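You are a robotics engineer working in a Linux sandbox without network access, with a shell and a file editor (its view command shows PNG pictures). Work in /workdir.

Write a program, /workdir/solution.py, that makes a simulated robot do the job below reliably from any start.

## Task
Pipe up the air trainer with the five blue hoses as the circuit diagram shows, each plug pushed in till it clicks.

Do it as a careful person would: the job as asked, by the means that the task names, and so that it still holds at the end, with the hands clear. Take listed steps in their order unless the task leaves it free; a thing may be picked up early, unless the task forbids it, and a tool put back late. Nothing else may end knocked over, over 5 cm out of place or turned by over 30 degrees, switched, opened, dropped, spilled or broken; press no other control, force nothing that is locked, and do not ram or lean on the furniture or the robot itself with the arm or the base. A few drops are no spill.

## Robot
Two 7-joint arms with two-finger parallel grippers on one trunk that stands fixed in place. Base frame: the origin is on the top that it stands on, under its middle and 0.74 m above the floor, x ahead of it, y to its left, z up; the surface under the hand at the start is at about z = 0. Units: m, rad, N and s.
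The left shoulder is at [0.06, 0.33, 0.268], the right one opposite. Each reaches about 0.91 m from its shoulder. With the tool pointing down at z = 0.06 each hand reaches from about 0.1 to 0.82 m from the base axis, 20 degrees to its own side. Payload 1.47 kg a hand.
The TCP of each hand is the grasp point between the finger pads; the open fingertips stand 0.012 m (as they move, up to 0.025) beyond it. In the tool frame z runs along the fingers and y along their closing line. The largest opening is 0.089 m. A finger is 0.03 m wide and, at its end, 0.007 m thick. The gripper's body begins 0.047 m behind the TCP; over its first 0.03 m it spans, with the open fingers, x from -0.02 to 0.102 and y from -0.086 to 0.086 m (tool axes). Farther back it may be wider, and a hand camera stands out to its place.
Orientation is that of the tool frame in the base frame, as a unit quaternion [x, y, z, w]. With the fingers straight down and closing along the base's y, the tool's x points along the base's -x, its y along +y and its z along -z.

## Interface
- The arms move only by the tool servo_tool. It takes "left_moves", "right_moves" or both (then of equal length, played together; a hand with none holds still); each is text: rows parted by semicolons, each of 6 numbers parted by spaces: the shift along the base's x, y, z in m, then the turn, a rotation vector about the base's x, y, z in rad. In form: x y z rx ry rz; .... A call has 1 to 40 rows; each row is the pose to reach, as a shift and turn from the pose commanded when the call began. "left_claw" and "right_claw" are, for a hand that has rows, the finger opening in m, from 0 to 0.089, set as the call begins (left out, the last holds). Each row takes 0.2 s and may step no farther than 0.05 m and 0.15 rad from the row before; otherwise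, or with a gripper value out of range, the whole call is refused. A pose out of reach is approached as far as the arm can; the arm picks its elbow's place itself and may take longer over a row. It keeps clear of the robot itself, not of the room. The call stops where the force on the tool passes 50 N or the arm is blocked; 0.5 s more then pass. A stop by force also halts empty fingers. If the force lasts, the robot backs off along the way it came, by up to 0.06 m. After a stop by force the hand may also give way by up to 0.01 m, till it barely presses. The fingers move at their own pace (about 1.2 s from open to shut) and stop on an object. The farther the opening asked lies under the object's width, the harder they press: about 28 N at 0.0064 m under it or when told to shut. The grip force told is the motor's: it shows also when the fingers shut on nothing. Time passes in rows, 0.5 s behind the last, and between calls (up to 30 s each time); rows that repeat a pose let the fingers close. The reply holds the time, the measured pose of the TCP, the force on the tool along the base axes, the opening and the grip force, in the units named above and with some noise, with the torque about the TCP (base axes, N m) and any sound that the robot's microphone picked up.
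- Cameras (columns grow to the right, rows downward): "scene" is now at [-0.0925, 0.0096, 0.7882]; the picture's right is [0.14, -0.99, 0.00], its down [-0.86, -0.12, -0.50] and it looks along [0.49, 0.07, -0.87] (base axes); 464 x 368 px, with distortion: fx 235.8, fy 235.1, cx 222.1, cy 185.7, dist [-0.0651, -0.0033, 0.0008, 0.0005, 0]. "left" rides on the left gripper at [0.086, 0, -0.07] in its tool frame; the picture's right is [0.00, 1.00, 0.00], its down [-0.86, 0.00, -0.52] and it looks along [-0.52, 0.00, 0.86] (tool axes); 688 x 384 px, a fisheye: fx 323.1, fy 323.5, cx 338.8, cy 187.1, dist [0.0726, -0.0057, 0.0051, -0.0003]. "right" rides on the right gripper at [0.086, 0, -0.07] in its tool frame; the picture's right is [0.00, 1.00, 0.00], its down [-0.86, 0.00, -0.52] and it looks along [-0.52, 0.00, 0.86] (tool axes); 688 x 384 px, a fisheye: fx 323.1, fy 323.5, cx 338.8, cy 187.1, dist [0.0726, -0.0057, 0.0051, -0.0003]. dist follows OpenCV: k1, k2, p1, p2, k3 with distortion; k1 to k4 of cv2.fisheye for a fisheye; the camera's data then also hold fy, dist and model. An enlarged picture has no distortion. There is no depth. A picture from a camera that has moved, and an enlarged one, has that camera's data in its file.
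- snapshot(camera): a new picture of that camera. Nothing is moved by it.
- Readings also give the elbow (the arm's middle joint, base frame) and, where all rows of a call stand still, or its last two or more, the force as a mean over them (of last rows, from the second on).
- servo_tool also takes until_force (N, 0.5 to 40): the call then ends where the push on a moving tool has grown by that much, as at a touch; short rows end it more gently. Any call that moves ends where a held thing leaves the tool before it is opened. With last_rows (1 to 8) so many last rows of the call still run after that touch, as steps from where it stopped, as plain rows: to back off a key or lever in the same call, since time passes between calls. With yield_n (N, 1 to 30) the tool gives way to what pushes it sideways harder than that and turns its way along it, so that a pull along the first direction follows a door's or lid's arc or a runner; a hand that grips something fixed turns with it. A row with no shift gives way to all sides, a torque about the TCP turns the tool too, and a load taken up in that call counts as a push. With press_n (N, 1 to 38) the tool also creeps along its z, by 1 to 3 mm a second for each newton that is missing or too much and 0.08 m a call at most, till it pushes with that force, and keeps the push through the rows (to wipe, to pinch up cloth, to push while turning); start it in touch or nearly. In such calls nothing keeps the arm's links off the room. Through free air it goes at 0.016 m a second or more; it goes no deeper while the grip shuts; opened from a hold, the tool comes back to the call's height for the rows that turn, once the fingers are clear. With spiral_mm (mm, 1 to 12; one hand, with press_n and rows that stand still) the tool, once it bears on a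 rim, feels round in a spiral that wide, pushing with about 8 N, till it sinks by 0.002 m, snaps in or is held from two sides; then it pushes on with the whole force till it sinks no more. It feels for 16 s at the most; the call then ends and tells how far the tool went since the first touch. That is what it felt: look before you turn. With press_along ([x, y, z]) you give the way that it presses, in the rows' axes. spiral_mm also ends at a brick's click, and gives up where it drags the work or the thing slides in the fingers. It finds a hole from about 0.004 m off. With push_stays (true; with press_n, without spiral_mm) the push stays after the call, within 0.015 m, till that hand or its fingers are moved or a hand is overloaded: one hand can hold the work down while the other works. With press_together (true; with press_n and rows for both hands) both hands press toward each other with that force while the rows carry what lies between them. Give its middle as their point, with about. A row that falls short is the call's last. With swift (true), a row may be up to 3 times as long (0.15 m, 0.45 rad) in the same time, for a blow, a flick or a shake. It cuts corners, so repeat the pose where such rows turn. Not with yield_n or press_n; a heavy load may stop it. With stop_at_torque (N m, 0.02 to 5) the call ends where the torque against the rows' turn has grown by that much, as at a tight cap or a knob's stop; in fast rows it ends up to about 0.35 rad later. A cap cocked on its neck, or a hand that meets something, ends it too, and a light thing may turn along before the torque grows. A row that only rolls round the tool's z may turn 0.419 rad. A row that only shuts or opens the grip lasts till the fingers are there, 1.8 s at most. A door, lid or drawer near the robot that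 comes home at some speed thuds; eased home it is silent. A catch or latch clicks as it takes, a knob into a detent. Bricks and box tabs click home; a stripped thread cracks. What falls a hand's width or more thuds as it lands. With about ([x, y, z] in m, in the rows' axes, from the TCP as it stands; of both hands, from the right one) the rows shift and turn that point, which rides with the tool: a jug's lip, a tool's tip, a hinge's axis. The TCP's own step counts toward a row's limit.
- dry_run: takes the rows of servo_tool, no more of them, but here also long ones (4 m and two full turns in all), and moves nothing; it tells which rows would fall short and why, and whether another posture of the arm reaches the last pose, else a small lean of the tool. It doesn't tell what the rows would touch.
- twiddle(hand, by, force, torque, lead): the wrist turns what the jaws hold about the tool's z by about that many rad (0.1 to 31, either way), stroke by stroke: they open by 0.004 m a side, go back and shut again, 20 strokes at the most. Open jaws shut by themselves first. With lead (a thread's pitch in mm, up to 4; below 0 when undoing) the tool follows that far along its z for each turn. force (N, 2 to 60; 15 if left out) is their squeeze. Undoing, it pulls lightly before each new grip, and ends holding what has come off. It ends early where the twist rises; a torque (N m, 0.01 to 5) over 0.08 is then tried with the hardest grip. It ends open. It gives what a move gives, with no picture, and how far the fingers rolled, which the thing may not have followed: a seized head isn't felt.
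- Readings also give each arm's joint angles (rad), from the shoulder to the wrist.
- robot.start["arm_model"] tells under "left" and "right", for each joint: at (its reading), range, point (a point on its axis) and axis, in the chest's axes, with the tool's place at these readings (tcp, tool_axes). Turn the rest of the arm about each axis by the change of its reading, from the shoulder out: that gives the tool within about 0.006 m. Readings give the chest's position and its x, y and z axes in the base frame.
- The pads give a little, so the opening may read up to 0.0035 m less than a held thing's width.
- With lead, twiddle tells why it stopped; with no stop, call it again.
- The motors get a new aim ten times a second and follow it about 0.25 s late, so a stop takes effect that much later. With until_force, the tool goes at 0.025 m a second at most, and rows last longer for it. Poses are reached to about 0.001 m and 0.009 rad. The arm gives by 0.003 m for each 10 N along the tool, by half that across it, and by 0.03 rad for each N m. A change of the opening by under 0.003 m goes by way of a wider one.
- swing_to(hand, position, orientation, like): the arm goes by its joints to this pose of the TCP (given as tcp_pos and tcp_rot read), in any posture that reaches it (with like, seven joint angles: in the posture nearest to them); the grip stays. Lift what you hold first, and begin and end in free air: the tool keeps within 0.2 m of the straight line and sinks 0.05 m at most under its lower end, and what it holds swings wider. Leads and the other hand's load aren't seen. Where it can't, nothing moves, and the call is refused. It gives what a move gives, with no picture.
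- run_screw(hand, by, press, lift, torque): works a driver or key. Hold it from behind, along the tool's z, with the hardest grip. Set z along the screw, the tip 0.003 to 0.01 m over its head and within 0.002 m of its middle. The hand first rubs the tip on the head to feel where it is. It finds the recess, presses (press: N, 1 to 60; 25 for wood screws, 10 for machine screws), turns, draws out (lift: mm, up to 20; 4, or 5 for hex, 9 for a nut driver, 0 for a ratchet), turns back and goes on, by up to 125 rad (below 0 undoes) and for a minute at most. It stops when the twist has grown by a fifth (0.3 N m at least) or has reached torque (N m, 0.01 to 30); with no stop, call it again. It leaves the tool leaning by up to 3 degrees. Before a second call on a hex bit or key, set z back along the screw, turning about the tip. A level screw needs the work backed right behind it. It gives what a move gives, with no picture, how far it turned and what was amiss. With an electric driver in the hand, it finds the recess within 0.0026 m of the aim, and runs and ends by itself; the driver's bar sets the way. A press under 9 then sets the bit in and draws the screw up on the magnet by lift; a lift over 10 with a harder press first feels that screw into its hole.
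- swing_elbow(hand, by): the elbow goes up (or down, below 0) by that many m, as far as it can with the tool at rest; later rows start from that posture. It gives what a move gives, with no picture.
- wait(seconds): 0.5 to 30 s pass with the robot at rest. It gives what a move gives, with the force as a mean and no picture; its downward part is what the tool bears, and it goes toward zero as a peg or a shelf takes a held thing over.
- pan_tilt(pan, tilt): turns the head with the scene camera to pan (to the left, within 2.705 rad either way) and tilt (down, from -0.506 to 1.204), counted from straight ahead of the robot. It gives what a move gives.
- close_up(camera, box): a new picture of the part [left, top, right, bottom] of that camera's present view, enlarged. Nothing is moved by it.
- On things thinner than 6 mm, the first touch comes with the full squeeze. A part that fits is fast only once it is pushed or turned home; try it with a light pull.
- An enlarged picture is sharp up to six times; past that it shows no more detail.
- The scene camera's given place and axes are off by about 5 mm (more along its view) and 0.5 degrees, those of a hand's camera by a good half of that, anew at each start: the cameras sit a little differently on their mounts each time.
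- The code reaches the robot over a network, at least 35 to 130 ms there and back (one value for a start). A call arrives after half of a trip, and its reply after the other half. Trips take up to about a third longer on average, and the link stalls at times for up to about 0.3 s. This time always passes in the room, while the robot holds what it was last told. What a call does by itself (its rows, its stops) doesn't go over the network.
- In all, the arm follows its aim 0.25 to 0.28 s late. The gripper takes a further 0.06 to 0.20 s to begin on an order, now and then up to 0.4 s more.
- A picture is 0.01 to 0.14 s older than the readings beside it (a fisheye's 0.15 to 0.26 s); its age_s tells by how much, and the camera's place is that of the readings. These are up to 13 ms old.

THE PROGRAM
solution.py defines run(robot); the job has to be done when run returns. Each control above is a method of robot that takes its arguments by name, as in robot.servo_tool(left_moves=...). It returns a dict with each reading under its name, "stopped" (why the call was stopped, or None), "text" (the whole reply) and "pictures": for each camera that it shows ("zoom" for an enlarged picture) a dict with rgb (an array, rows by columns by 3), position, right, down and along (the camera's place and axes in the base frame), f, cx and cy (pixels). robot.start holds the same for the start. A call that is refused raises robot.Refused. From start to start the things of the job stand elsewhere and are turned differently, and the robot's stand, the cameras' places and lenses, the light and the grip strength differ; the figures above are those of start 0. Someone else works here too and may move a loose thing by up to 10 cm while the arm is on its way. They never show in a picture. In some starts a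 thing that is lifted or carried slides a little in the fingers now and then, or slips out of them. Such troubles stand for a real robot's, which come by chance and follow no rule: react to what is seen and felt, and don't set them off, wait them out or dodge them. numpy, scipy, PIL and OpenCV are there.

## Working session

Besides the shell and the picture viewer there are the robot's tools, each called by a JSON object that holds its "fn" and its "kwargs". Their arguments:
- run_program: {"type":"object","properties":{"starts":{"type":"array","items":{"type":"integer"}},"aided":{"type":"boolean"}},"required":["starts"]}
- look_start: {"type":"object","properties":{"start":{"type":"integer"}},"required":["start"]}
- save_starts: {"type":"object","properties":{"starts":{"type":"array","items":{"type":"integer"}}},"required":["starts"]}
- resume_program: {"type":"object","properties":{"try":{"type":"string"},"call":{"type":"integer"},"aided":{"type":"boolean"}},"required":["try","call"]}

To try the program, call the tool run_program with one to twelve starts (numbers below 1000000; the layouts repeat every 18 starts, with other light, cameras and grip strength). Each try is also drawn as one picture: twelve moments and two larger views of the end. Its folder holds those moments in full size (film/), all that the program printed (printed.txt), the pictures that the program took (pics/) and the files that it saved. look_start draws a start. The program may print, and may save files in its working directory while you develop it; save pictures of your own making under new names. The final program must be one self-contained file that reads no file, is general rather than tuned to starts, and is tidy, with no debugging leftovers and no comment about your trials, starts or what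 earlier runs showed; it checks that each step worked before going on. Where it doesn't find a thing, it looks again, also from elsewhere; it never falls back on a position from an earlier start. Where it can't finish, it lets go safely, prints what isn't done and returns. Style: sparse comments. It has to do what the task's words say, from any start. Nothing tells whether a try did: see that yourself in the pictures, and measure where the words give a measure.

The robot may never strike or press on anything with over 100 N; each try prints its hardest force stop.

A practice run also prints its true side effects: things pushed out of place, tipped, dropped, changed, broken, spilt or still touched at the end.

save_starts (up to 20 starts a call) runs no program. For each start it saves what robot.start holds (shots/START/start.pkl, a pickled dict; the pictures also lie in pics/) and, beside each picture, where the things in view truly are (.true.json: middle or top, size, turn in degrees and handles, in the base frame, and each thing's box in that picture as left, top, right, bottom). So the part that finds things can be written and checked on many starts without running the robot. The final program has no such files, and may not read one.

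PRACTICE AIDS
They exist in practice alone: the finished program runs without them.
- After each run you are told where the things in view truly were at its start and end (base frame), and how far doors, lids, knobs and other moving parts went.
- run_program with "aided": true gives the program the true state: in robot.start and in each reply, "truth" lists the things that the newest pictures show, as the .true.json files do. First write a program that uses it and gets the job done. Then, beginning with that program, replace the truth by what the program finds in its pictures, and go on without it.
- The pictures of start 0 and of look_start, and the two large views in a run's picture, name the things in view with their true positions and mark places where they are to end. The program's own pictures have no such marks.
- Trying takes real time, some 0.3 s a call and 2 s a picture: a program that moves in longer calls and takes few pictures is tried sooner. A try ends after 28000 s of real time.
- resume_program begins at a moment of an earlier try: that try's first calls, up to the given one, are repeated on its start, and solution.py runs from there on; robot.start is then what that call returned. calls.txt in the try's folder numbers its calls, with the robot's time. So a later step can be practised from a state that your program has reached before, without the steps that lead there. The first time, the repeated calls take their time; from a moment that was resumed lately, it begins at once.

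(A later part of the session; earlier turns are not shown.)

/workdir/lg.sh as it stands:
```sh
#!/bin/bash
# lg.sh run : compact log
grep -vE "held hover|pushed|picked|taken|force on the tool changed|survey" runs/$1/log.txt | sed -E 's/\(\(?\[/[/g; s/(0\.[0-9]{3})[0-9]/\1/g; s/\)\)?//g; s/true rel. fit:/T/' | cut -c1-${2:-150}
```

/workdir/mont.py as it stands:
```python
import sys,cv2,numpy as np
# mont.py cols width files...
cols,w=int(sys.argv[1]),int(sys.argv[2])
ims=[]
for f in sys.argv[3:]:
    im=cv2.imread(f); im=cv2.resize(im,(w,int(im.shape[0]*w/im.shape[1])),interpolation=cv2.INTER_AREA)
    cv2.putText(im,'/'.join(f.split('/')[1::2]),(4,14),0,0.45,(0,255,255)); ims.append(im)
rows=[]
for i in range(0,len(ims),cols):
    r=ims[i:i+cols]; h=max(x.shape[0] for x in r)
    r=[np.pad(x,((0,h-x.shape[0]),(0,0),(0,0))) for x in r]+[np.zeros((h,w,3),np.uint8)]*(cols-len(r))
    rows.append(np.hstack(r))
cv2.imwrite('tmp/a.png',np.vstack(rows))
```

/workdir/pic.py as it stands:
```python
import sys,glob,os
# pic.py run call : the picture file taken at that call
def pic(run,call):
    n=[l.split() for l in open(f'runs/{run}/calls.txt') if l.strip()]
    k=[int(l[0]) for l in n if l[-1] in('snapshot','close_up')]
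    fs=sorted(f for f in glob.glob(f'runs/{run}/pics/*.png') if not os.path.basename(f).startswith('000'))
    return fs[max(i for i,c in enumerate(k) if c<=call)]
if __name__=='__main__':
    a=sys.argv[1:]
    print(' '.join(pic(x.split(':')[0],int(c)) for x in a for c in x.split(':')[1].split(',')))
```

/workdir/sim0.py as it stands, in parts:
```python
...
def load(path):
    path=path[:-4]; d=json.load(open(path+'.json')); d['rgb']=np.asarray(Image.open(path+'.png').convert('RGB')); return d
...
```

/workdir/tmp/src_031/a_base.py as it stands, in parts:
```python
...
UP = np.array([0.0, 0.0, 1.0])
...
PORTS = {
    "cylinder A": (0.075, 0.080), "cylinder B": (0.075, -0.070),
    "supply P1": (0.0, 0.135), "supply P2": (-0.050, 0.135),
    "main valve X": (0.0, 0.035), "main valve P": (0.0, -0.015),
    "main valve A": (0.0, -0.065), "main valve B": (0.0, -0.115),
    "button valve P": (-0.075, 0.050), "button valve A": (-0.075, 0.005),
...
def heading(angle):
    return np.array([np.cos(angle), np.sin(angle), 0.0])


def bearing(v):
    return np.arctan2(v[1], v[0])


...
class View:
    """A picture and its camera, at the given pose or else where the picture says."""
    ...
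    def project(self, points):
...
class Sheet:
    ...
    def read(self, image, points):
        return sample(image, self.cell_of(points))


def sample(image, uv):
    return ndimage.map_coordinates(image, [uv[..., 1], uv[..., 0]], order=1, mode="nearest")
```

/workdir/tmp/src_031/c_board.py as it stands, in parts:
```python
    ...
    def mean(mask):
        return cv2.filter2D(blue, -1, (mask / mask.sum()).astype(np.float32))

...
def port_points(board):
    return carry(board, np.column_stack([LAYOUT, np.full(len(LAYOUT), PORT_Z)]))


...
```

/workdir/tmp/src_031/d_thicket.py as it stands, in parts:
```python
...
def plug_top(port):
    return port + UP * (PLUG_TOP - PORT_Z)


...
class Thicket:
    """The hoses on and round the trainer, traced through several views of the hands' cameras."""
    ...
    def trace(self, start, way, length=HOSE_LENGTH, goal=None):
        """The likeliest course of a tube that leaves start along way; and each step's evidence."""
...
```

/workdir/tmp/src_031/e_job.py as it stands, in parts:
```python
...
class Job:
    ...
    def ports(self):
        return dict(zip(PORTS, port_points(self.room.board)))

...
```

View /workdir/tmp/a.png

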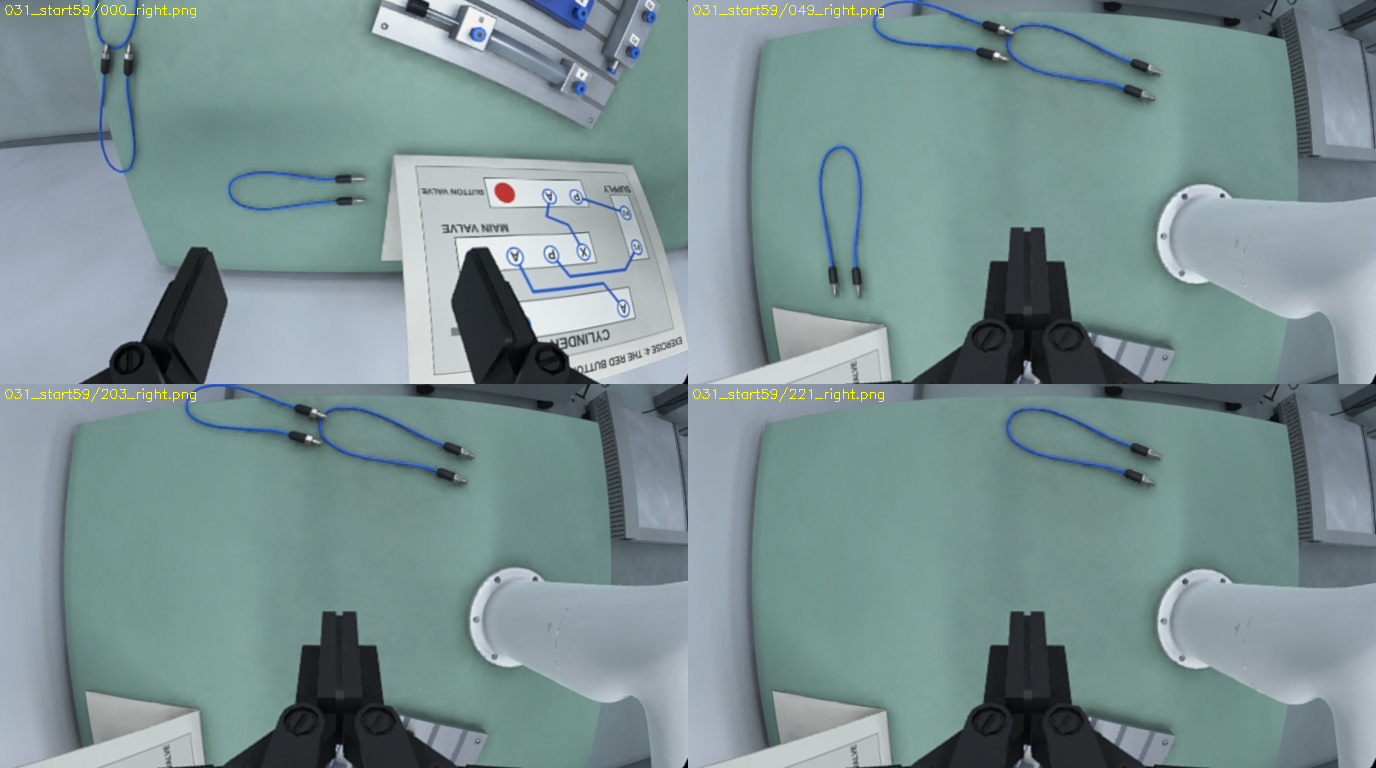

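```bash
cd /workdir; for s in 54 55 57 58 59 61 62; do echo $s $(stat -c %y runs/031_start$s/log.txt | cut -c12-19) $(stat -c %y runs/031_start$s/pics/000_left.png | cut -c12-19); done; bash lg.sh 031_start61 130 | grep -vE "held before|track" | cut -c1-130 | head -120
```

```text
54 03:51:04 00:00:00
55 03:57:32 00:00:00
57 04:17:42 00:00:00
58 05:36:06 00:00:00
59 05:20:42 00:00:00
61 06:19:17 00:00:00
62 05:43:03 00:00:00
#36 scan left 291 [0.151 0.546], 142, 70, 0, [0.129 0.517], 145, 70, 0, [0.168 0.455], -166, 69, 0, [0.180 0.425], -166, 82, 0
#40 scan right 366 [0.081 -0.46], 177, 70, 0, [0.084 -0.423], 176, 70, 0, [0.081 -0.584], 175, 70, 0, [0.453 -0.296], 83, 69, 0, [
#44 pick right [0.081 -0.584] [0.080 -0.583], 172.2846, False
#51 ELBOW right 0.298 [-2.9843 -1.6137 0.202 1.8658 0.679 2.8206 0.933] [-1.871 -1.141 0.578 2.053 0.604 2.075 1.988] 0.681
#69 approach left supply P2 0.5 0.28 0. 0.07
#69 refused swing_to it found no way there; nothing moved
#81 insert supply P2 True [-0.000 -0.000 0.008] [0.3 -0.7 0.8]
#87 loose end (0.022
#91 pick left [0.396 0.290] [0.397 0.292], 39.0514, False
#119 insert button valve P True [0.000 0.000 0.008] [0.1 -1.6 0.1]
#128 scan left 284 [0.129 0.518], 145, 70, 0, [0.151 0.546], 142, 70, 0, [0.168 0.455], -167, 69, 0, [0.18 0.425], -166, 81, 0
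#132 scan right 263 [0.453 -0.296], 84, 69, 0, [0.084 -0.423], 175, 70, 0, [0.081 -0.460], 176, 70, 0, [0.489 -0.3], 83, 69, 0
#132 pinch Loose right [0.459 -0.471 0.024] [0. 0. -1.] 0.05 0.186
#140 lane [0.38 -0.442 0.] 120. 0.09
#151 scan right 216 [0.081 -0.459], 176, 70, 0, [0.419 -0.429], -60, 30, 0, [0.084 -0.423], 177, 70, 0, [0.314 -0.472], -72, 23, 0
#155 pick right [0.419 -0.429] [0.419 -0.430], -59.9154, False
#176 approach left main valve X 1.1 0.28 0. 0.067
#184 insert main valve X True [0.000 0.000 0.007] [0.5 -1.5 -0.1]
#190 loose end (0.006
#194 pick left [0.333 0.273] [0.332 0.272], 72.243, False
#222 insert button valve A True [-0. 0.000 0.008] [0.5 0.3 0.7]
#224 SNAG 0 [0.134 0.025 0.142] [-0.3 0.6 -1.6] [0.01 -0.04 -0.02]
#234 scan left 284 [0.129 0.518], 144, 70, 0, [0.168 0.455], -166, 69, 0, [0.151 0.547], 142, 70, 0, [0.179 0.425], -165, 82, 0
#238 scan right 128 [0.084 -0.423], 176, 70, 0, [0.081 -0.459], 176, 70, 0
#238 pinch Loose right [0.251 -0.468 0.024] [0. 0. -1.] 0.15 0.206
#246 lane [0.35 -0.352 0.] 330. 0.09
#257 scan right 144 [0.36 -0.321], 150, 69, 0, [0.335 -0.438], 168, 70, 0
#261 pick right [0.36 -0.321] [0.359 -0.320], 149.2701, False
#282 approach left supply P1 0.5 0.28 0. 0.07
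#282 refused swing_to it found no way there; nothing moved
#292 insert supply P1 True [-0.000 -0.000 0.008] [1.5 5.6 10.4]
#298 loose end (0.008
#302 pick left [0.452 0.267] [0.453 0.267], 22.8264, False
#328 insert main valve P True [0. 0.000 0.008] [-0.4 -1.5 1.1]
#337 scan right 0 (
#341 scan left 284 [0.151 0.547], 142, 70, 1, [0.168 0.455], -167, 69, 0, [0.129 0.518], 145, 70, 0, [0.180 0.425], -165, 82, 0
#341 pinch Loose left [0.343 0.473 0.024] [0. 0. -1.] 0.15 0.206
#349 lane [0.38 0.397 0.] 330. 0.09
#360 scan left 286 [0.364 0.324], 164, 69, 0, [0.382 0.421], 152, 69, 0, [0.131 0.517], 153, 70, 0, [0.151 0.547], 146, 70, 0
#364 pick left [0.364 0.324] [0.365 0.323], 163.5925, False
#385 approach right main valve A -1. 0.28 0. 0.065
#393     servo_tool 825.1 stopped in row 4 (right hand: it sank and bears again, or is held fro (heard: snap
#393 insert main valve A True [0.000 -0. 0.008] [-0.6 -0.5 1.3]
#399 loose end (0.010
#403 pick right [0.327 -0.274] [0.327 -0.276], -53.6753, False
#430 insert cylinder A False [-0.000 -0.000 0.009] [5.7 3.3 9.]
#440 scan right 0 (
#444 scan left 139 [0.151 0.546], 147, 70, 0, [0.131 0.517], 153, 69, 0
#444 pinch Loose left [0.292 0.466 0.024] [0. 0. -1.] 0.25 0.216
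#452 lane [0.35 0.337 0.] 30. 0.09
#463 scan left 147 [0.338 0.346], -144, 69, 0, [0.420 0.294], -128, 69, 0
#467 pick left [0.338 0.346] [0.341 0.345], -142.3973, False
#488 approach right cylinder B -1.2 0.28 0. 0.07
#496     servo_tool 1073.8 stopped in row 4 (right hand: it sank and bears again, or is held fro (heard: snap
#496 insert cylinder B True [0.000 -0.000 0.007] [0.9 0.2 -0.2]
#502 loose end (0.023
#506 pick right [0.376 -0.299] [0.376 -0.300], -66.2035, False
#532     servo_tool 1135.9 None (heard: snap
#533 insert main valve B True [0.001 -0.000 0.007] [1.2 -1.5 0.5]
#571 inspect 10 OUT {'main valve X'}
#603 inspect 10  set(
#603 traced 69 [0.211 0.041 0.093] None
#603 pinch Strand left [0.229 0.073 0.113] [0. 0. -1.] 0.899 0.071
#649 inspect 10  set(
#649 traced 68 [0.219 0.053 0.107] None
#649 pinch Strand left [0.229 0.073 0.088] [0. 0. -1.] 0.988 0.071
#695 inspect 10  set(
#695 traced 69 [0.210 0.040 0.094] None
#695 pinch Strand left [0.237 0.066 0.122] [0. 0. -1.] 1.0368 0.071
#741 inspect 10  set(
#741 traced 66 [0.224 0.048 0.098] None
#741 pinch Strand left [0.233 0.075 0.077] [0. 0. -1.] 1.4368 0.091
#788 inspect 10  set(
#820 inspect 10  set(
#820 traced 69 [0.201 0.071 0.048] None
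#820 pinch Strand left [0.214 0.080 0.081] [0. 0. -1.] 1.7191 0.121
#827 lay beside left 0.8 0.149 0. 1.
#836 loose end (0.280
#839 loose end (
#871 inspect 10  set(
#871 traced 69 [0.218 0.075 0.024] None
#871 pinch Strand left [0.208 0.076 0.112] [0. 0. -1.] 3.1123 0.170
#878 lay beside left 0.8 0.099 0. 1.
#886 loose end (
#889 loose end (
#921 inspect 10  set(
#921 traced 68 [0.213 0.063 0.025] None
#921 pinch Strand left [0.199 0.076 0.117] [0. 0. -1.] 3.2714 0.180
#927 lay beside left 0.8 0.089 0. 1.
#935 loose end (0.286
#938 loose end (
#970 inspect 10  set(
#970 traced 69 [0.207 0.061 0.043] None
#970 pinch Strand left [0.228 0.075 0.072] [0. 0. -1.] 1.5196 0.111
#977 lay beside left 0.8 0.159 0. 1.
#986 loose end (
#989 loose end (
#1021 inspect 10  set(
#1021 traced 69 [0.222 0.082 0.036] None
#1021 pinch Strand left [0.220 0.071 0.121] [0. 0. -1.] 3.0414 0.170
#1027 lay beside left 0.8 0.099 0. 1.
#1035 loose end (0.268
#1038 loose end (
#1070 inspect 10  set(
#1070 traced 68 [0.217 0.063 0.026] None
#1070 pinch Strand left [0.203 0.079 0.115] [0. 0. -1.] 3.2525 0.180
#1076 lay beside left 0.8 0.089 -3.1416 -1.
#1081 TROUBLE the hose's loose end did not come to lie ready
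#1090 loose end (
#1093 loose end (
#1125 inspect 10  set(
#1125 traced 69 [0.205 0.063 0.043] None
#1125 pinch Strand left [0.235 0.069 0.070] [0. 0. -1.] 1.0066 0.101
#1132 lay beside left 0.8 0.169 0. 1.
#1137 SNAG 0 [0.253 0.147 0.134] [0. 0.6 0.1] [-0.01 -0.02 -0.03]
#1144 loose end (
#1147 loose end (
#1179 inspect 10  set(
#1179 traced 59 [0.284 0.091 0.075] None
#1179 pinch Strand left [0.276 0.096 0.096] [0. 0. -1.] 0.649 0.081
```

```bash
cd /workdir; grep -nE "heard" runs/031_start61/log.txt | sed -E 's/stopped in row//' | cut -c1-170 | head -20; grep -E "^#(18[0-9]|22[0-9]|32[0-9]|33[0-9]|42[0-9]|43[0-9]) " runs/031_start61/log.txt | cut -c1-190; ls runs/031_start61/film; ls runs/031_start61/pics/*_zoom.png | sort -V | xargs -n1 basename | xargs
```

```text
13:#80     servo_tool 147.9  9 (left hand): the force on the tool changed by as much (heard: snap)
22:#118     servo_tool 211.5  8 (right hand): the force on the tool changed by as muc (heard: snap)
39:#183     servo_tool 365.2  9 (left hand): the force on the tool changed by as much (heard: snap)
48:#221     servo_tool 429.9  9 (right hand): the force on the tool changed by as muc (heard: snap)
68:#291     servo_tool 599.9  8 (left hand): the force on the tool changed by as much (heard: snap)
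76:#327     servo_tool 664.5  9 (right hand): the force on the tool changed by as muc (heard: snap)
94:#393     servo_tool 825.1  4 (right hand): it sank and bears again, or is held fro (heard: snap)
119:#496     servo_tool 1073.8  4 (right hand): it sank and bears again, or is held fro (heard: snap)
126:#532     servo_tool 1135.9 None (heard: snap)
163:#749     servo_tool 1691.6  5 (left hand): the force on the tool changed by as much (heard: pop)
#183     servo_tool 365.2 stopped in row 9 (left hand): the force on the tool changed by as much (heard: snap)
#183 pushed main valve X [0. 0.0001 0.0078]
#184     servo_tool 366.9 stopped in row 5 (left hand): the force on the tool changed by as much ()
#184 insert main valve X True [0.0001 0.0002 0.0078] [0.5 -1.5 -0.1]
#221     servo_tool 429.9 stopped in row 9 (right hand): the force on the tool changed by as muc (heard: snap)
#221 pushed button valve A [0. 0.0004 0.0082]
#222     servo_tool 431.4 stopped in row 5 (right hand): the force on the tool changed by as muc ()
#222 insert button valve A True [-0. 0.0004 0.0082] [0.5 0.3 0.7]
#224     servo_tool 435.4 stopped in row 3 (right hand): the force on the tool changed by as muc ()
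#224 SNAG 0 [0.1346 0.025 0.1427] [-0.3 0.6 -1.6] [0.01 -0.04 -0.02]
#327     servo_tool 664.5 stopped in row 9 (right hand): the force on the tool changed by as muc (heard: snap)
#327 pushed main valve P [0. 0.0001 0.0081]
#328     servo_tool 666.1 stopped in row 5 (right hand): the force on the tool changed by as muc ()
#328 insert main valve P True [0. 0.0002 0.0081] [-0.4 -1.5 1.1]
#334 track 0.9374 [0. 0.] 0.
#337 scan right 0 ()
#429     servo_tool 885.6 stopped in row 6 (left hand): the force on the tool changed by as much ()
#429 pushed cylinder A [0.0011 -0. 0.0208]
#430 insert cylinder A False [-0.0007 -0.0004 0.0091] [5.7 3.3 9.]
#431     servo_tool 904.8 stopped in row 4 (left hand): the force on the tool changed by as much ()
#437 track 0.9225 [0. 0.] 0.
00_0s.png
01_80s.png
02_225s.png
03_651s.png
04_967s.png
05_1431s.png
06_1802s.png
07_2240s.png
08_2628s.png
09_3549s.png
10_4413s.png
11_4905s.png
010_zoom.png 012_zoom.png 016_zoom.png 020_zoom.png 023_zoom.png 029_zoom.png 032_zoom.png 036_zoom.png 039_zoom.png 054_zoom.png 071_zoom.png 073_zoom.png 113_zoom.png 124_zoom.png 126_zoom.png 153_zoom.png 188_zoom.png 198_zoom.png 200_zoom.png 231_zoom.png 240_zoom.png 242_zoom.png 270_zoom.png 303_zoom.png 313_zoom.png 315_zoom.png 348_zoom.png 357_zoom.png 359_zoom.png 381_zoom.png 413_zoom.png 422_zoom.png 424_zoom.png 454_zoom.png 463_zoom.png 465_zoom.png 489_zoom.png 520_zoom.png 530_zoom.png 532_zoom.png 561_zoom.png 570_zoom.png 572_zoom.png 595_zoom.png 675_zoom.png 722_zoom.png 769_zoom.png 817_zoom.png 1156_zoom.png 1474_zoom.png 1792_zoom.png 1947_zoom.png
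```

```bash
cd /workdir; cat > t25.py <<'EOF'
# crops round a port in saved inspection views
import sys
exec(open('sim0.py').read())
d=pickle.load(open(sys.argv[1],'rb')); names=sys.argv[2:]
views=[View(p,c) for p,c in d['views']]
th=Thicket(views); ports=dict(zip(PORTS,port_points(d['board'])))
rows=[]
for n in names:
    print(n, th.trace(plug_top(ports[n]),UP,0.015)[1].round(2))
    row=[]
    for v in views:
        uv=v.project(ports[n]+UP*0.02); k=3
        M=np.array([[k,0,70-uv[0]*k],[0,k,70-uv[1]*k]])
        im=cv2.warpAffine(v.rgb,M,(140,140),flags=cv2.INTER_CUBIC)
        for p,c in ((ports[n],(255,0,0)),(plug_top(ports[n]),(255,255,0))):
            q=(M@[*v.project(p),1]).astype(int); cv2.circle(im,tuple(map(int,q)),1,c,-1)
        row.append(im)
    rows.append(np.hstack(row))
Image.fromarray(np.vstack(rows)).save('tmp/a.png')
EOF
python3 t25.py runs/031_start61/views_0571.pkl "main valve X" "main valve P" "button valve A" "cylinder A"; ls runs/0[23]*/views_*.pkl | wc -l
```

```text
main valve X [0.2  0.25 0.29]
main valve P [0.37 0.43 0.49]
button valve A [0.49 0.5  0.61]
cylinder A [0.25 0.46 0.45]
360
```

View /workdir/tmp/a.png

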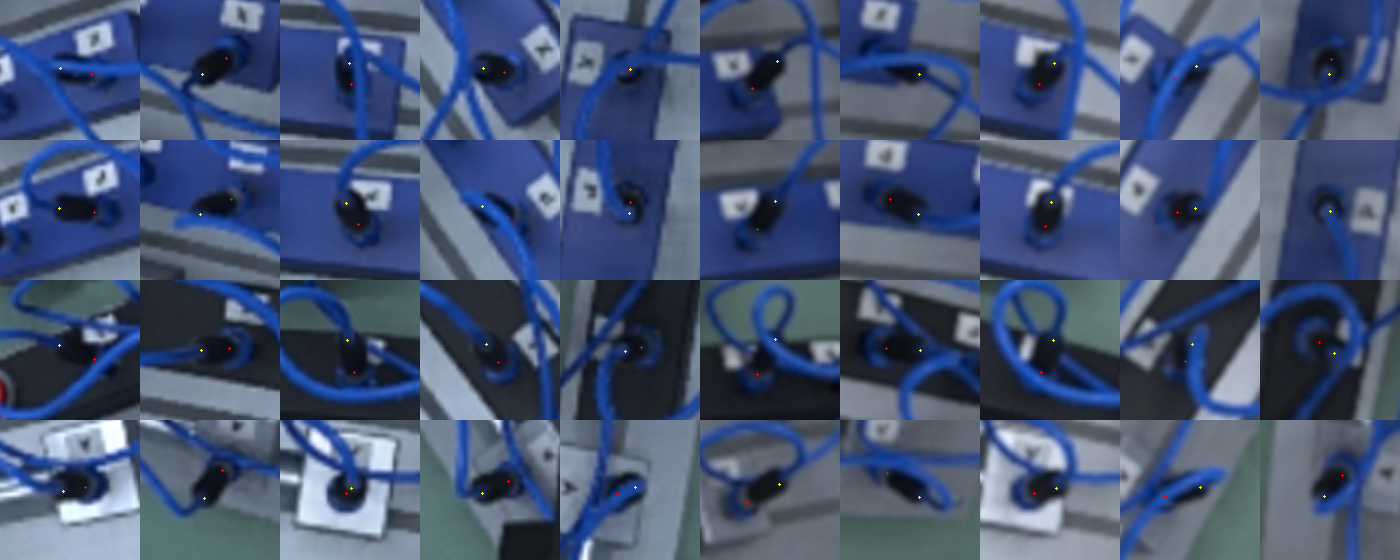

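```bash
cd /workdir; cat > t26.py <<'EOF'
import sys
exec(open('sim0.py').read())
def rimblue(th,port):
    out=[]
    for view,blue,clear in zip(th.views,th.blue,th.clear):
        away=bearing(port-view.eye)
        rim=view.project([port+heading(away+a)*0.0055 for a in (-0.4,0,0.4)])
        if sample(clear,rim).min()>0.9: out.append(sample(blue,rim).mean())
    return np.array(out)
res=[]
for f in sorted(glob.glob('runs/0[23]*/views_*.pkl')):
    d=pickle.load(open(f,'rb'))
    th=Thicket([View(p,c) for p,c in d['views']])
    for n,port in zip(PORTS,port_points(d['board'])):
        b=rimblue(th,port)
        res.append((f,n,n in d['plugged'],b,th.trace(plug_top(port),UP,0.015)[1].mean()))
pickle.dump(res,open('tmp/rim.pkl','wb'))
EOF
time python3 t26.py; python3 - <<'EOF'
import pickle,numpy as np
res=[r for r in pickle.load(open('/workdir/tmp/rim.pkl','rb')) if len(r[3])>3]
np.set_printoptions(precision=2,suppress=True,linewidth=200)
for q in (25,50):
  for pl in (True,False):
    v=np.array([np.percentile(r[3],q) for r in res if r[2]==pl]); print(q,pl,len(v),np.percentile(v,[0,1,5,25,50,75,95,99,100]))
for pl in (True,False):
    v=np.array([r[4] for r in res if r[2]==pl]); print('tube',pl,np.percentile(v,[0,1,5,25,50,75,95,99,100]))
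EOF
```

```text
Still running in the background as job /tmp/bash_jobs.1000/a5c33056d3eb (pid 9210).
```

```bash
cd /workdir; bash lg.sh 031_start62 150 | grep -vE "held before|track" | cut -c1-150 | sed -n 1,90p
```

```text
#36 scan left 279 [0.299 0.547], 170, 69, 0, [0.293 0.511], 170, 69, 1, [0.166 0.490], -153, 69, 0, [0.149 0.522], -153, 69, 0
#40 scan right 311 [0.282 -0.552], 170, 69, 0, [0.131 -0.475], -180, 69, 0, [0.274 -0.588], 170, 69, 0, [0.442 -0.308], 74, 69, 0, [0.131 -0.439], -17
#44 pick right [0.282 -0.552] [0.280 -0.551], 168.4773, False
#65 approach left supply P2 0.8 0.28 0. 0.07
#73     servo_tool 139.2 stopped in row 4 (left hand: it sank and bears again, or is held from (heard: snap
#73 insert supply P2 True [0.000 0.001 0.007] [-0.9 0.5 0.4]
#79 loose end (0.011
#83 pick left [0.322 0.349] [0.323 0.350], 38.9001, False
#111 insert button valve P True [0.000 0.000 0.008] [1.1 0.8 0.]
#120 scan left 274 [0.299 0.547], 170, 69, 0, [0.165 0.490], -153, 69, 0, [0.148 0.522], -153, 69, 0, [0.292 0.512], 170, 69, 1
#124 scan right 238 [0.131 -0.439], -179, 69, 0, [0.442 -0.308], 74, 69, 0, [0.477 -0.317], 74, 69, 0, [0.131 -0.475], -179, 69, 0
#128 pick right [0.477 -0.317] [0.477 -0.317], 74.5253, False
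#149 approach left main valve X 1.1 0.28 0. 0.061
#158     servo_tool 308.1 stopped in row 4 (left hand: it sank and bears again, or is held from (heard: snap
#158 insert main valve X True [0.000 0.001 0.008] [0.2 -1.6 0.1]
#164 loose end (0.017
#168 pick left [0.347 0.296] [0.347 0.298], 47.9652, False
#196 insert button valve A True [-0.000 0.000 0.008] [0. -0.5 0.3]
#205 scan left 272 [0.165 0.490], -153, 69, 0, [0.299 0.547], 170, 69, 0, [0.292 0.511], 170, 69, 1, [0.149 0.522], -153, 69, 0
#209 scan right 104 [0.130 -0.439], -179, 69, 0, [0.131 -0.476], -178, 69, 0
#209 pinch Loose right [0.293 -0.435 0.024] [0. 0. -1.] 0.25 0.166
#217 lane [0.35 -0.414 0.] 330. 0.09
#228 scan right 122 [0.421 -0.373], 130, 69, 0, [0.339 -0.423], 147, 69, 0
#232 pick right [0.421 -0.373] [0.420 -0.372], 128.6642, False
#253 approach left supply P1 0.7 0.28 0. 0.07
#262     servo_tool 544.3 stopped in row 4 (left hand: it sank and bears again, or is held from (heard: snap
#262 insert supply P1 True [0.000 0.000 0.007] [-0.9 -0.5 1.2]
#268 loose end (0.026
#272 pick left [0.378 0.349] [0.378 0.351], 39.2189, False
#297     servo_tool 605.4 None (heard: snap
#298 insert main valve P True [0.001 0.000 0.007] [2. 2.7 0.]
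#307 scan right 0 (
#311 scan left 282 [0.149 0.521], -153, 69, 0, [0.165 0.489], -153, 69, 0, [0.299 0.547], 170, 69, 0, [0.293 0.511], 169, 69, 1
#315 pick left [0.293 0.511] [0.292 0.511], 169.4731, True
#319 scan left 276 [0.299 0.547], 171, 69, 0, [0.166 0.490], -153, 69, 0, [0.149 0.522], -153, 70, 0, [0.293 0.511], 169, 69, 1
#319 pinch Loose left [0.464 0.489 0.024] [0. 0. -1.] 0.1 0.181
#327 lane [0.38 0.365 0.] 30. 0.09
#338 scan left 263 [0.165 0.490], -153, 69, 0, [0.357 0.435], -164, 69, 0, [0.148 0.522], -153, 69, 0, [0.391 0.329], -148, 69, 0
#342 pick left [0.391 0.329] [0.391 0.328], -148.2317, False
#363 approach right main valve A -1.1 0.28 0. 0.07
#373 insert main valve A True [-0.000 0.000 0.008] [-0.6 -1.3 0.3]
#379 loose end (0.007
#383 pick right [0.340 -0.260] [0.341 -0.262], -56.8977, False
#410 insert cylinder A True [0. -0.000 0.008] [-1.4 0.6 -0.5]
#419 scan right 0 (
#423 scan left 134 [0.149 0.521], -153, 69, 0, [0.166 0.489], -153, 69, 0
#423 pinch Loose left [0.309 0.491 0.024] [0. 0. -1.] 0.15 0.176
#426 TROUBLE the left fingers missed the hose
#436 scan right 0 (
#440 scan left 136 [0.166 0.489], -153, 69, 0, [0.149 0.521], -153, 69, 0
#440 pinch Loose left [0.306 0.495 0.024] [0. 0. -1.] 0.2 0.171
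#448 lane [0.38 0.425 0.] 0. 0.09
#459 scan left 129 [0.423 0.367], 154, 69, 0, [0.397 0.431], 142, 68, 0
#463 pick left [0.423 0.367] [0.424 0.367], 153.4155, False
#484 approach right cylinder B -1.2 0.28 0. 0.07
#494 insert cylinder B True [0.000 0.000 0.007] [-3.2 -3.5 9.5]
#500 loose end (
#503 loose end (0.033
#508 pick right [0.419 -0.243] [0.421 -0.242], -48.4478, False
#535 insert main valve B True [-0.000 -0.000 0.008] [-2.2 0.6 0.3]
#539     swing_to 1138.5 None (heard: pop, pop
#541 MOVED [0.213 0.030]
#553 refused swing_to it found no way there; nothing moved
#575 inspect 10 OUT {'main valve B', 'cylinder B'}
#578 scan right 0 (
#582 scan left 57 (
#585 scan left 56 (
#588 scan left 51 (
#592 scan right 0 (
#595 scan right 0 (
#595 TROUBLE no loose hose lies within reach
#613 refused swing_to it found no way there; nothing moved
#635 inspect 10  set(
#635 stray None
#638 scan right 0 (
#642 scan left 62 (
#645 scan left 45 (
#648 scan left 50 (
#652 scan right 0 (
#655 scan right 0 (
#655 TROUBLE no loose hose lies within reach
#673 refused swing_to it found no way there; nothing moved
#695 inspect 10 OUT {'main valve P'}
#695 stray None
#707 refused swing_to it found no way there; nothing moved
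#729 inspect 10  set(
#729 traced 69 [0.214 0.016 0.091] None
#729 pinch Strand right [0.197 0.027 0.136] [0. 0. -1.] 0.243 0.062
#755 refused swing_to it found no way there; nothing moved
#777 inspect 10  set(
```

```bash
cd /workdir; cat /tmp/bash_jobs.1000/a5c33056d3eb/stdout; sed -n 530,542p runs/031_start62/calls.txt | xargs; grep -E "^#(51[0-9]|52[0-9]|53[0-9]|54[0-9]) " runs/031_start62/log.txt | cut -c1-190; ls runs/031_start62/film | xargs; ls runs/031_start62/pics/*.png | xargs -n1 basename | sort -V | awk -F_ '$1>560 && $1<700' | xargs
```

```text
530 1119.0 s servo_tool 531 1120.2 s servo_tool 532 1121.4 s servo_tool 533 1122.6 s servo_tool 534 1124.8 s servo_tool 535 1126.8 s servo_tool 536 1128.0 s servo_tool 537 1133.4 s servo_tool 538 1134.3 s servo_tool 539 1138.5 s swing_to 540 1138.5 s snapshot 541 1138.6 s close_up 542 1146.0 s swing_to
#511 picked 0.0112 0.0012 [1.183 -0.5912 -0.1]
#519 held before [-1.1019 0. 0.7692] -1.5287 1.8057 true rel. fit: None
#524 taken 0.0107 [-0.3092 -0.0158 0.2639]
#534     servo_tool 1124.8 stopped in row 9 (left hand): the force on the tool changed by as much (heard: snap)
#534 pushed main valve B [-0.0008 -0. 0.009]
#535     servo_tool 1126.8 stopped in row 6 (left hand): the force on the tool changed by as much ()
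#535 insert main valve B True [-0.0009 -0.0002 0.0081] [-2.2 0.6 0.3]
#539     swing_to 1138.5 None (heard: pop, pop)
#541 track 0.9018 [-0.0056 -0.0054] 0.039
#541 MOVED [0.213 0.0303]
00_0s.png 01_79s.png 02_267s.png 03_568s.png 04_861s.png 05_1204s.png 06_1762s.png 07_2049s.png 08_2378s.png 09_2696s.png 10_3169s.png 11_3783s.png
561_zoom.png 570_zoom.png 572_zoom.png 594_scene.png 595_zoom.png 598_left.png 601_left.png 604_left.png 607_left.png 613_left.png 617_right.png 620_right.png 623_right.png 626_right.png 629_right.png 634_right.png 638_left.png 641_left.png 644_left.png 648_right.png 651_right.png 656_scene.png 657_zoom.png 660_left.png 663_left.png 666_left.png 669_left.png 675_left.png 679_right.png 682_right.png 685_right.png 688_right.png 691_right.png 696_right.png
```

```bash
cd /workdir; P=runs/031_start62/pics; python3 mont.py 3 460 $P/489_zoom.png $P/595_zoom.png $P/594_scene.png $P/598_left.png $P/601_left.png $P/660_left.png runs/031_start62/film/05_1204s.png 2>&1 || ls $P/*.png | xargs -n1 basename | sort -V | awk -F_ '$1>440 && $1<560' | xargs
```

```text
[ WARN:0@0.040] global loadsave.cpp:275 findDecoder imread_('runs/031_start62/pics/489_zoom.png'): can't open/read file: check file path/integrity
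Traceback (most recent call last):
  File "/workdir/mont.py", line 6, in <module>
    im=cv2.imread(f); im=cv2.resize(im,(w,int(im.shape[0]*w/im.shape[1])),interpolation=cv2.INTER_AREA)
                                              ^^^^^^^^
AttributeError: 'NoneType' object has no attribute 'shape'
441_zoom.png 443_zoom.png 465_scene.png 466_zoom.png 469_right.png 473_left.png 482_scene.png 483_zoom.png 486_right.png 490_left.png 510_left.png 514_zoom.png 524_zoom.png 526_zoom.png 553_right.png 556_right.png
```

```bash
cd /workdir; P=runs/031_start62/pics; python3 mont.py 3 460 $P/483_zoom.png $P/595_zoom.png $P/594_scene.png $P/598_left.png $P/601_left.png $P/660_left.png
```

```text
(no output)
```

View /workdir/tmp/a.png

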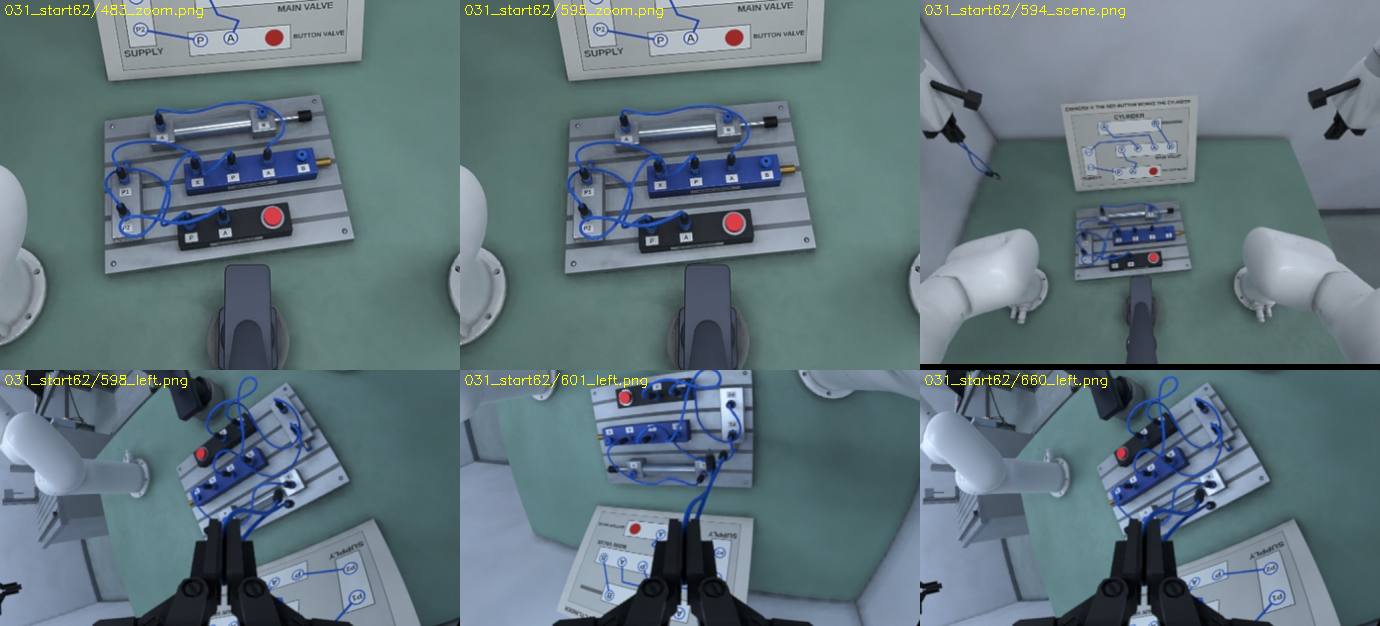

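```bash
cd /workdir; bash lg.sh 031_start58 150 | grep -vE "held before|track|inspect 10  set|refused swing|loose end \($" | sed -E 's/stopped in row//' | cut -c1-140 | sed -n 1,150p
```

```text
#36 scan left 308 [0.304 0.457], -177, 69, 0, [0.262 0.379], -160, 70, 0, [0.274 0.345], -161, 70, 0, [0.308 0.420], -179, 69, 0
#40 scan right 361 [0.213 -0.557], -156, 69, 1, [0.534 -0.394], 74, 69, 0, [0.127 -0.578], -158, 69, 0, [0.499 -0.385], 74, 69, 0, [0.141 -0
#44 pick right [0.127 -0.578] [0.126 -0.578], -157.6221, False
#66 approach left supply P2 0.8 0.28 0. 0.07
#76     servo_tool 145.  4 (left hand: it sank and bears again, or is held from (heard: snap
#76 insert supply P2 True [0.000 0.000 0.008] [-1.2 -0.3 0.2]
#83 loose end (0.009
#87 pick left [0.406 0.221] [0.406 0.221], 51.6363, False
#114 insert button valve P True [0.000 0.000 0.008] [1.5 0. 0.5]
#123 scan left 316 [0.263 0.378], -160, 70, 0, [0.304 0.456], -177, 69, 0, [0.274 0.344], -161, 70, 0, [0.308 0.420], -178, 69, 0
#127 scan right 267 [0.228 -0.586], -154, 69, 0, [0.212 -0.556], -157, 69, 0, [0.534 -0.394], 74, 69, 0, [0.499 -0.385], 74, 69, 0
#131 pick right [0.228 -0.586] [0.230 -0.585], -153.2466, False
#153 approach left main valve X 1.5 0.28 0. 0.068
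#162 insert main valve X True [0.000 -0.001 0.009] [0.6 0. 1.3]
#168 loose end (0.013
#172 pick left [0.311 0.204] [0.310 0.203], 89.8116, False
#200 insert button valve A True [0.000 0.000 0.008] [-0.4 1.4 1.1]
#209 scan left 302 [0.304 0.457], -176, 69, 0, [0.262 0.379], -160, 70, 0, [0.274 0.345], -162, 70, 0, [0.308 0.421], -178, 69, 0
#213 scan right 145 [0.499 -0.385], 74, 69, 0, [0.534 -0.394], 74, 69, 0
#213 pinch Loose right [0.491 -0.555 0.024] [0. 0. -1.] 0.2 0.211
#221 lane [0.53 -0.477 0.] 150. 0.09
#232 scan right 145 [0.536 -0.398], -10, 70, 0, [0.526 -0.487], -17, 70, 0
#236 pick right [0.526 -0.487] [0.527 -0.487], -19.0936, False
#258 approach left supply P1 0.6 0.28 0. 0.07
#270 insert supply P1 True [0. -0.000 0.007] [1.1 0.3 0.]
#276 loose end (0.016
#280 pick left [0.479 0.179] [0.480 0.180], 26.6797, False
#308 insert main valve P True [0.000 0.000 0.008] [0. -0.8 0.7]
#317 scan right 0 (
#321 scan left 317 [0.263 0.378], -160, 70, 0, [0.304 0.456], -176, 69, 0, [0.275 0.345], -161, 70, 0, [0.308 0.420], -179, 59, 0
#325 pick left [0.308 0.420] [0.308 0.419], -177.3951, False
#346 approach right main valve A -1.1 0.28 0. 0.07
#356 insert main valve A True [0.000 0.000 0.008] [-1.4 -0.8 -0.2]
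#362 loose end (0.011
#366 pick right [0.402 -0.376] [0.403 -0.378], -53.4505, False
#395     servo_tool 784.  4 (left hand: it sank and bears again, or is held from (heard: snap
#395 insert cylinder A True [0.002 0.000 0.008] [-0.2 0. 0.8]
#404 scan right 0 (
#408 scan left 150 [0.275 0.336], -152, 36, 0, [0.258 0.369], -164, 36, 0
#408 pinch Loose left [0.405 0.410 0.024] [0. 0. -1.] 1.4 0.152
#416 lane [0.53 0.302 0.] 210. 0.09
#427 scan left 282 (
#430 scan left 322 (
#433 scan left 279 (
#437 scan right 0 (
#440 scan right 0 (
#440 TROUBLE no loose hose lies within reach
#460     swing_to 938.1 stopped (left hand: the arm was blocked; the commanded pose is now th (
#460 ELBOW left 0.331 [1.1805 0.406 0.001 1.2157 -0.156 1.889 2.731] [0.243 -0.948 0.11 2.253 0.326 1.295 -0.414] 0.117
#460 TROUBLE the left arm was stopped (stopped (left hand: the arm was blocked; the commanded pose is now the measured one
#461     servo_tool 939.5 None (heard: thud, thud
#499 stray (67, [0.332 0.075 0.018], [0.371 0.101 0.011]
#499 pinch Strand left [0.363 0.067 0.04] [0. 0. -1.] 2.4005 0.310
#511 lane [0.53 0.242 0.] 150. 0.09
#523 scan right 0 (
#527 scan left 134 [0.304 0.423], 116, 70, 0, [0.476 0.208], -15, 69, 0
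#531 pick left [0.476 0.208] [0.479 0.206], -15.4302, False
#550 approach right cylinder B -1.3 0.28 0. 0.07
#560 insert cylinder B False [0.000 -0.000 0.008] [-1. -0.7 8.9]
#567 loose end (0.017
#571 pick right [0.428 -0.385] [0.428 -0.386], -53.3834, False
#600 insert main valve B True [0.000 -0. 0.008] [-1.7 4.9 4.2]
#640 inspect 10 OUT {'main valve B', 'main valve X'}
#674 traced 67 [0.284 -0.052 0.117] None
#674 pinch Strand left [0.279 -0.035 0.123] [-0.023 0.294 -0.955] 1.5157 0.057
#723 traced 66 [0.282 -0.052 0.113] None
#723 pinch Strand left [0.279 -0.035 0.126] [-0.080 0.284 -0.955] 1.5927 0.057
#730     servo_tool 1575.8 None (heard: pop
#733 lay beside left -0.9 0.208 -3.1416 -0.955
#745 loose end (0.038
#780 traced 13 [0.199 -0.092 0.093] None
#780 TROUBLE the hose's loose end is out of reach
#816 traced 62 [0.322 -0.231 0.003] None
#816 pinch Strand left [0.241 -0.078 0.133] [0.294 0.023 -0.955] 5.5125 0.276
#823 lay beside left 1.3 0.04 0. 0.955
#870 traced 69 [0.329 -0.227 0.015] None
#870 pinch Strand right [0.263 -0.134 0.071] [0. 0. -1.] 2.2312 0.160
#877 lay beside right -1.1 0.109 0. 1.
#923 traced 61 [0.257 -0.242 0.022] None
#923 pinch Strand right [0.265 -0.190 0.083] [0. 0. -1.] 1.9749 0.141
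#930 lay beside right -1.1 0.129 0. 1.
#976 traced 65 [0.241 -0.249 0.017] None
#976 pinch Strand right [0.242 -0.246 0.044] [-0.245 -0.164 -0.955] 1.3771 0.049
#984 lay beside right -1.1 0.231 -3.1416 -0.955
#993 loose end (0.033
#997 pick right [0.322 -0.289] [0.321 -0.289], -48.5701, False
#1025 insert main valve X True [0.000 -0.000 0.010] [-3.2 7.1 8.8]
#1066 traced 66 [0.293 -0.197 0.105] None
#1066 pinch Strand right [0.304 -0.227 0.086] [0. 0. -1.] 1.0465 0.101
#1114 traced 69 [0.293 -0.203 0.092] None
#1114 pinch Strand right [0.299 -0.188 0.132] [0. 0. -1.] 0.412 0.052
#1162 traced 69 [0.294 -0.204 0.090] None
#1162 pinch Strand right [0.310 -0.189 0.133] [0. 0. -1.] 0.518 0.062
#1210 traced 69 [0.294 -0.204 0.093] None
#1210 pinch Strand right [0.304 -0.191 0.133] [0. 0. -1.] 0.442 0.052
#1292 traced 64 [0.289 -0.205 0.049] None
#1292 pinch Strand right [0.322 -0.216 0.072] [0. 0. -1.] 1.7551 0.111
#1299 lay beside right -1.3 0.159 0. 1.
#1312 loose end (0.055
#1312 pinch Loose right [0.387 -0.317 0.024] [0. 0. -1.] 0.4 0.093
#1320 lay beside right -1.3 0.18 0. 1.
#1365 traced 63 [0.415 -0.345 -0.004] None
#1368 loose end (0.331
#1371 pinch Strand right [0.409 -0.341 0.024] [0. 0. -1.] 0.910 0.063
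#1379 lay beside right -1.3 0.21 0. 1.
#1425 traced 67 [0.405 -0.355 0.019] None
#1428 loose end (0.410
#1431 pinch Strand right [0.391 -0.335 0.024] [0. 0. -1.] 0.240 0.063
#1439 lay beside right -1.3 0.209 0. 1.
#1447 loose end (0.069
#1447 pinch Loose right [0.409 -0.335 0.028] [-0.220 0.196 -0.955] 2.8 0.061
#1455 lay beside right -1.3 0.208 0. 0.955
#1501 traced 25 [0.415 -0.206 0.051] None
#1504 loose end (0.340, 0.274
#1507 pinch Strand right [0.410 -0.202 0.075] [0. 0. -1.] 4.7421 0.250
#1513 lay beside right -1.3 0.04 0. 1.
#1518 TROUBLE the hose's loose end did not come to lie ready
#1527 loose end (0.092
#1527 pinch Loose right [0.365 -0.307 0.024] [0. 0. -1.] 1. 0.055
#1535 lay beside right -1.3 0.22 0. 1.
#1538     servo_tool 3706. None (heard: thud
#1546 loose end (0.084
#1550 pick right [0.357 -0.367] [0.355 -0.367], -178.9447, False
#1575 insert main valve B True [-0.000 0.000 0.008] [-1.7 5.8 6.9]
```

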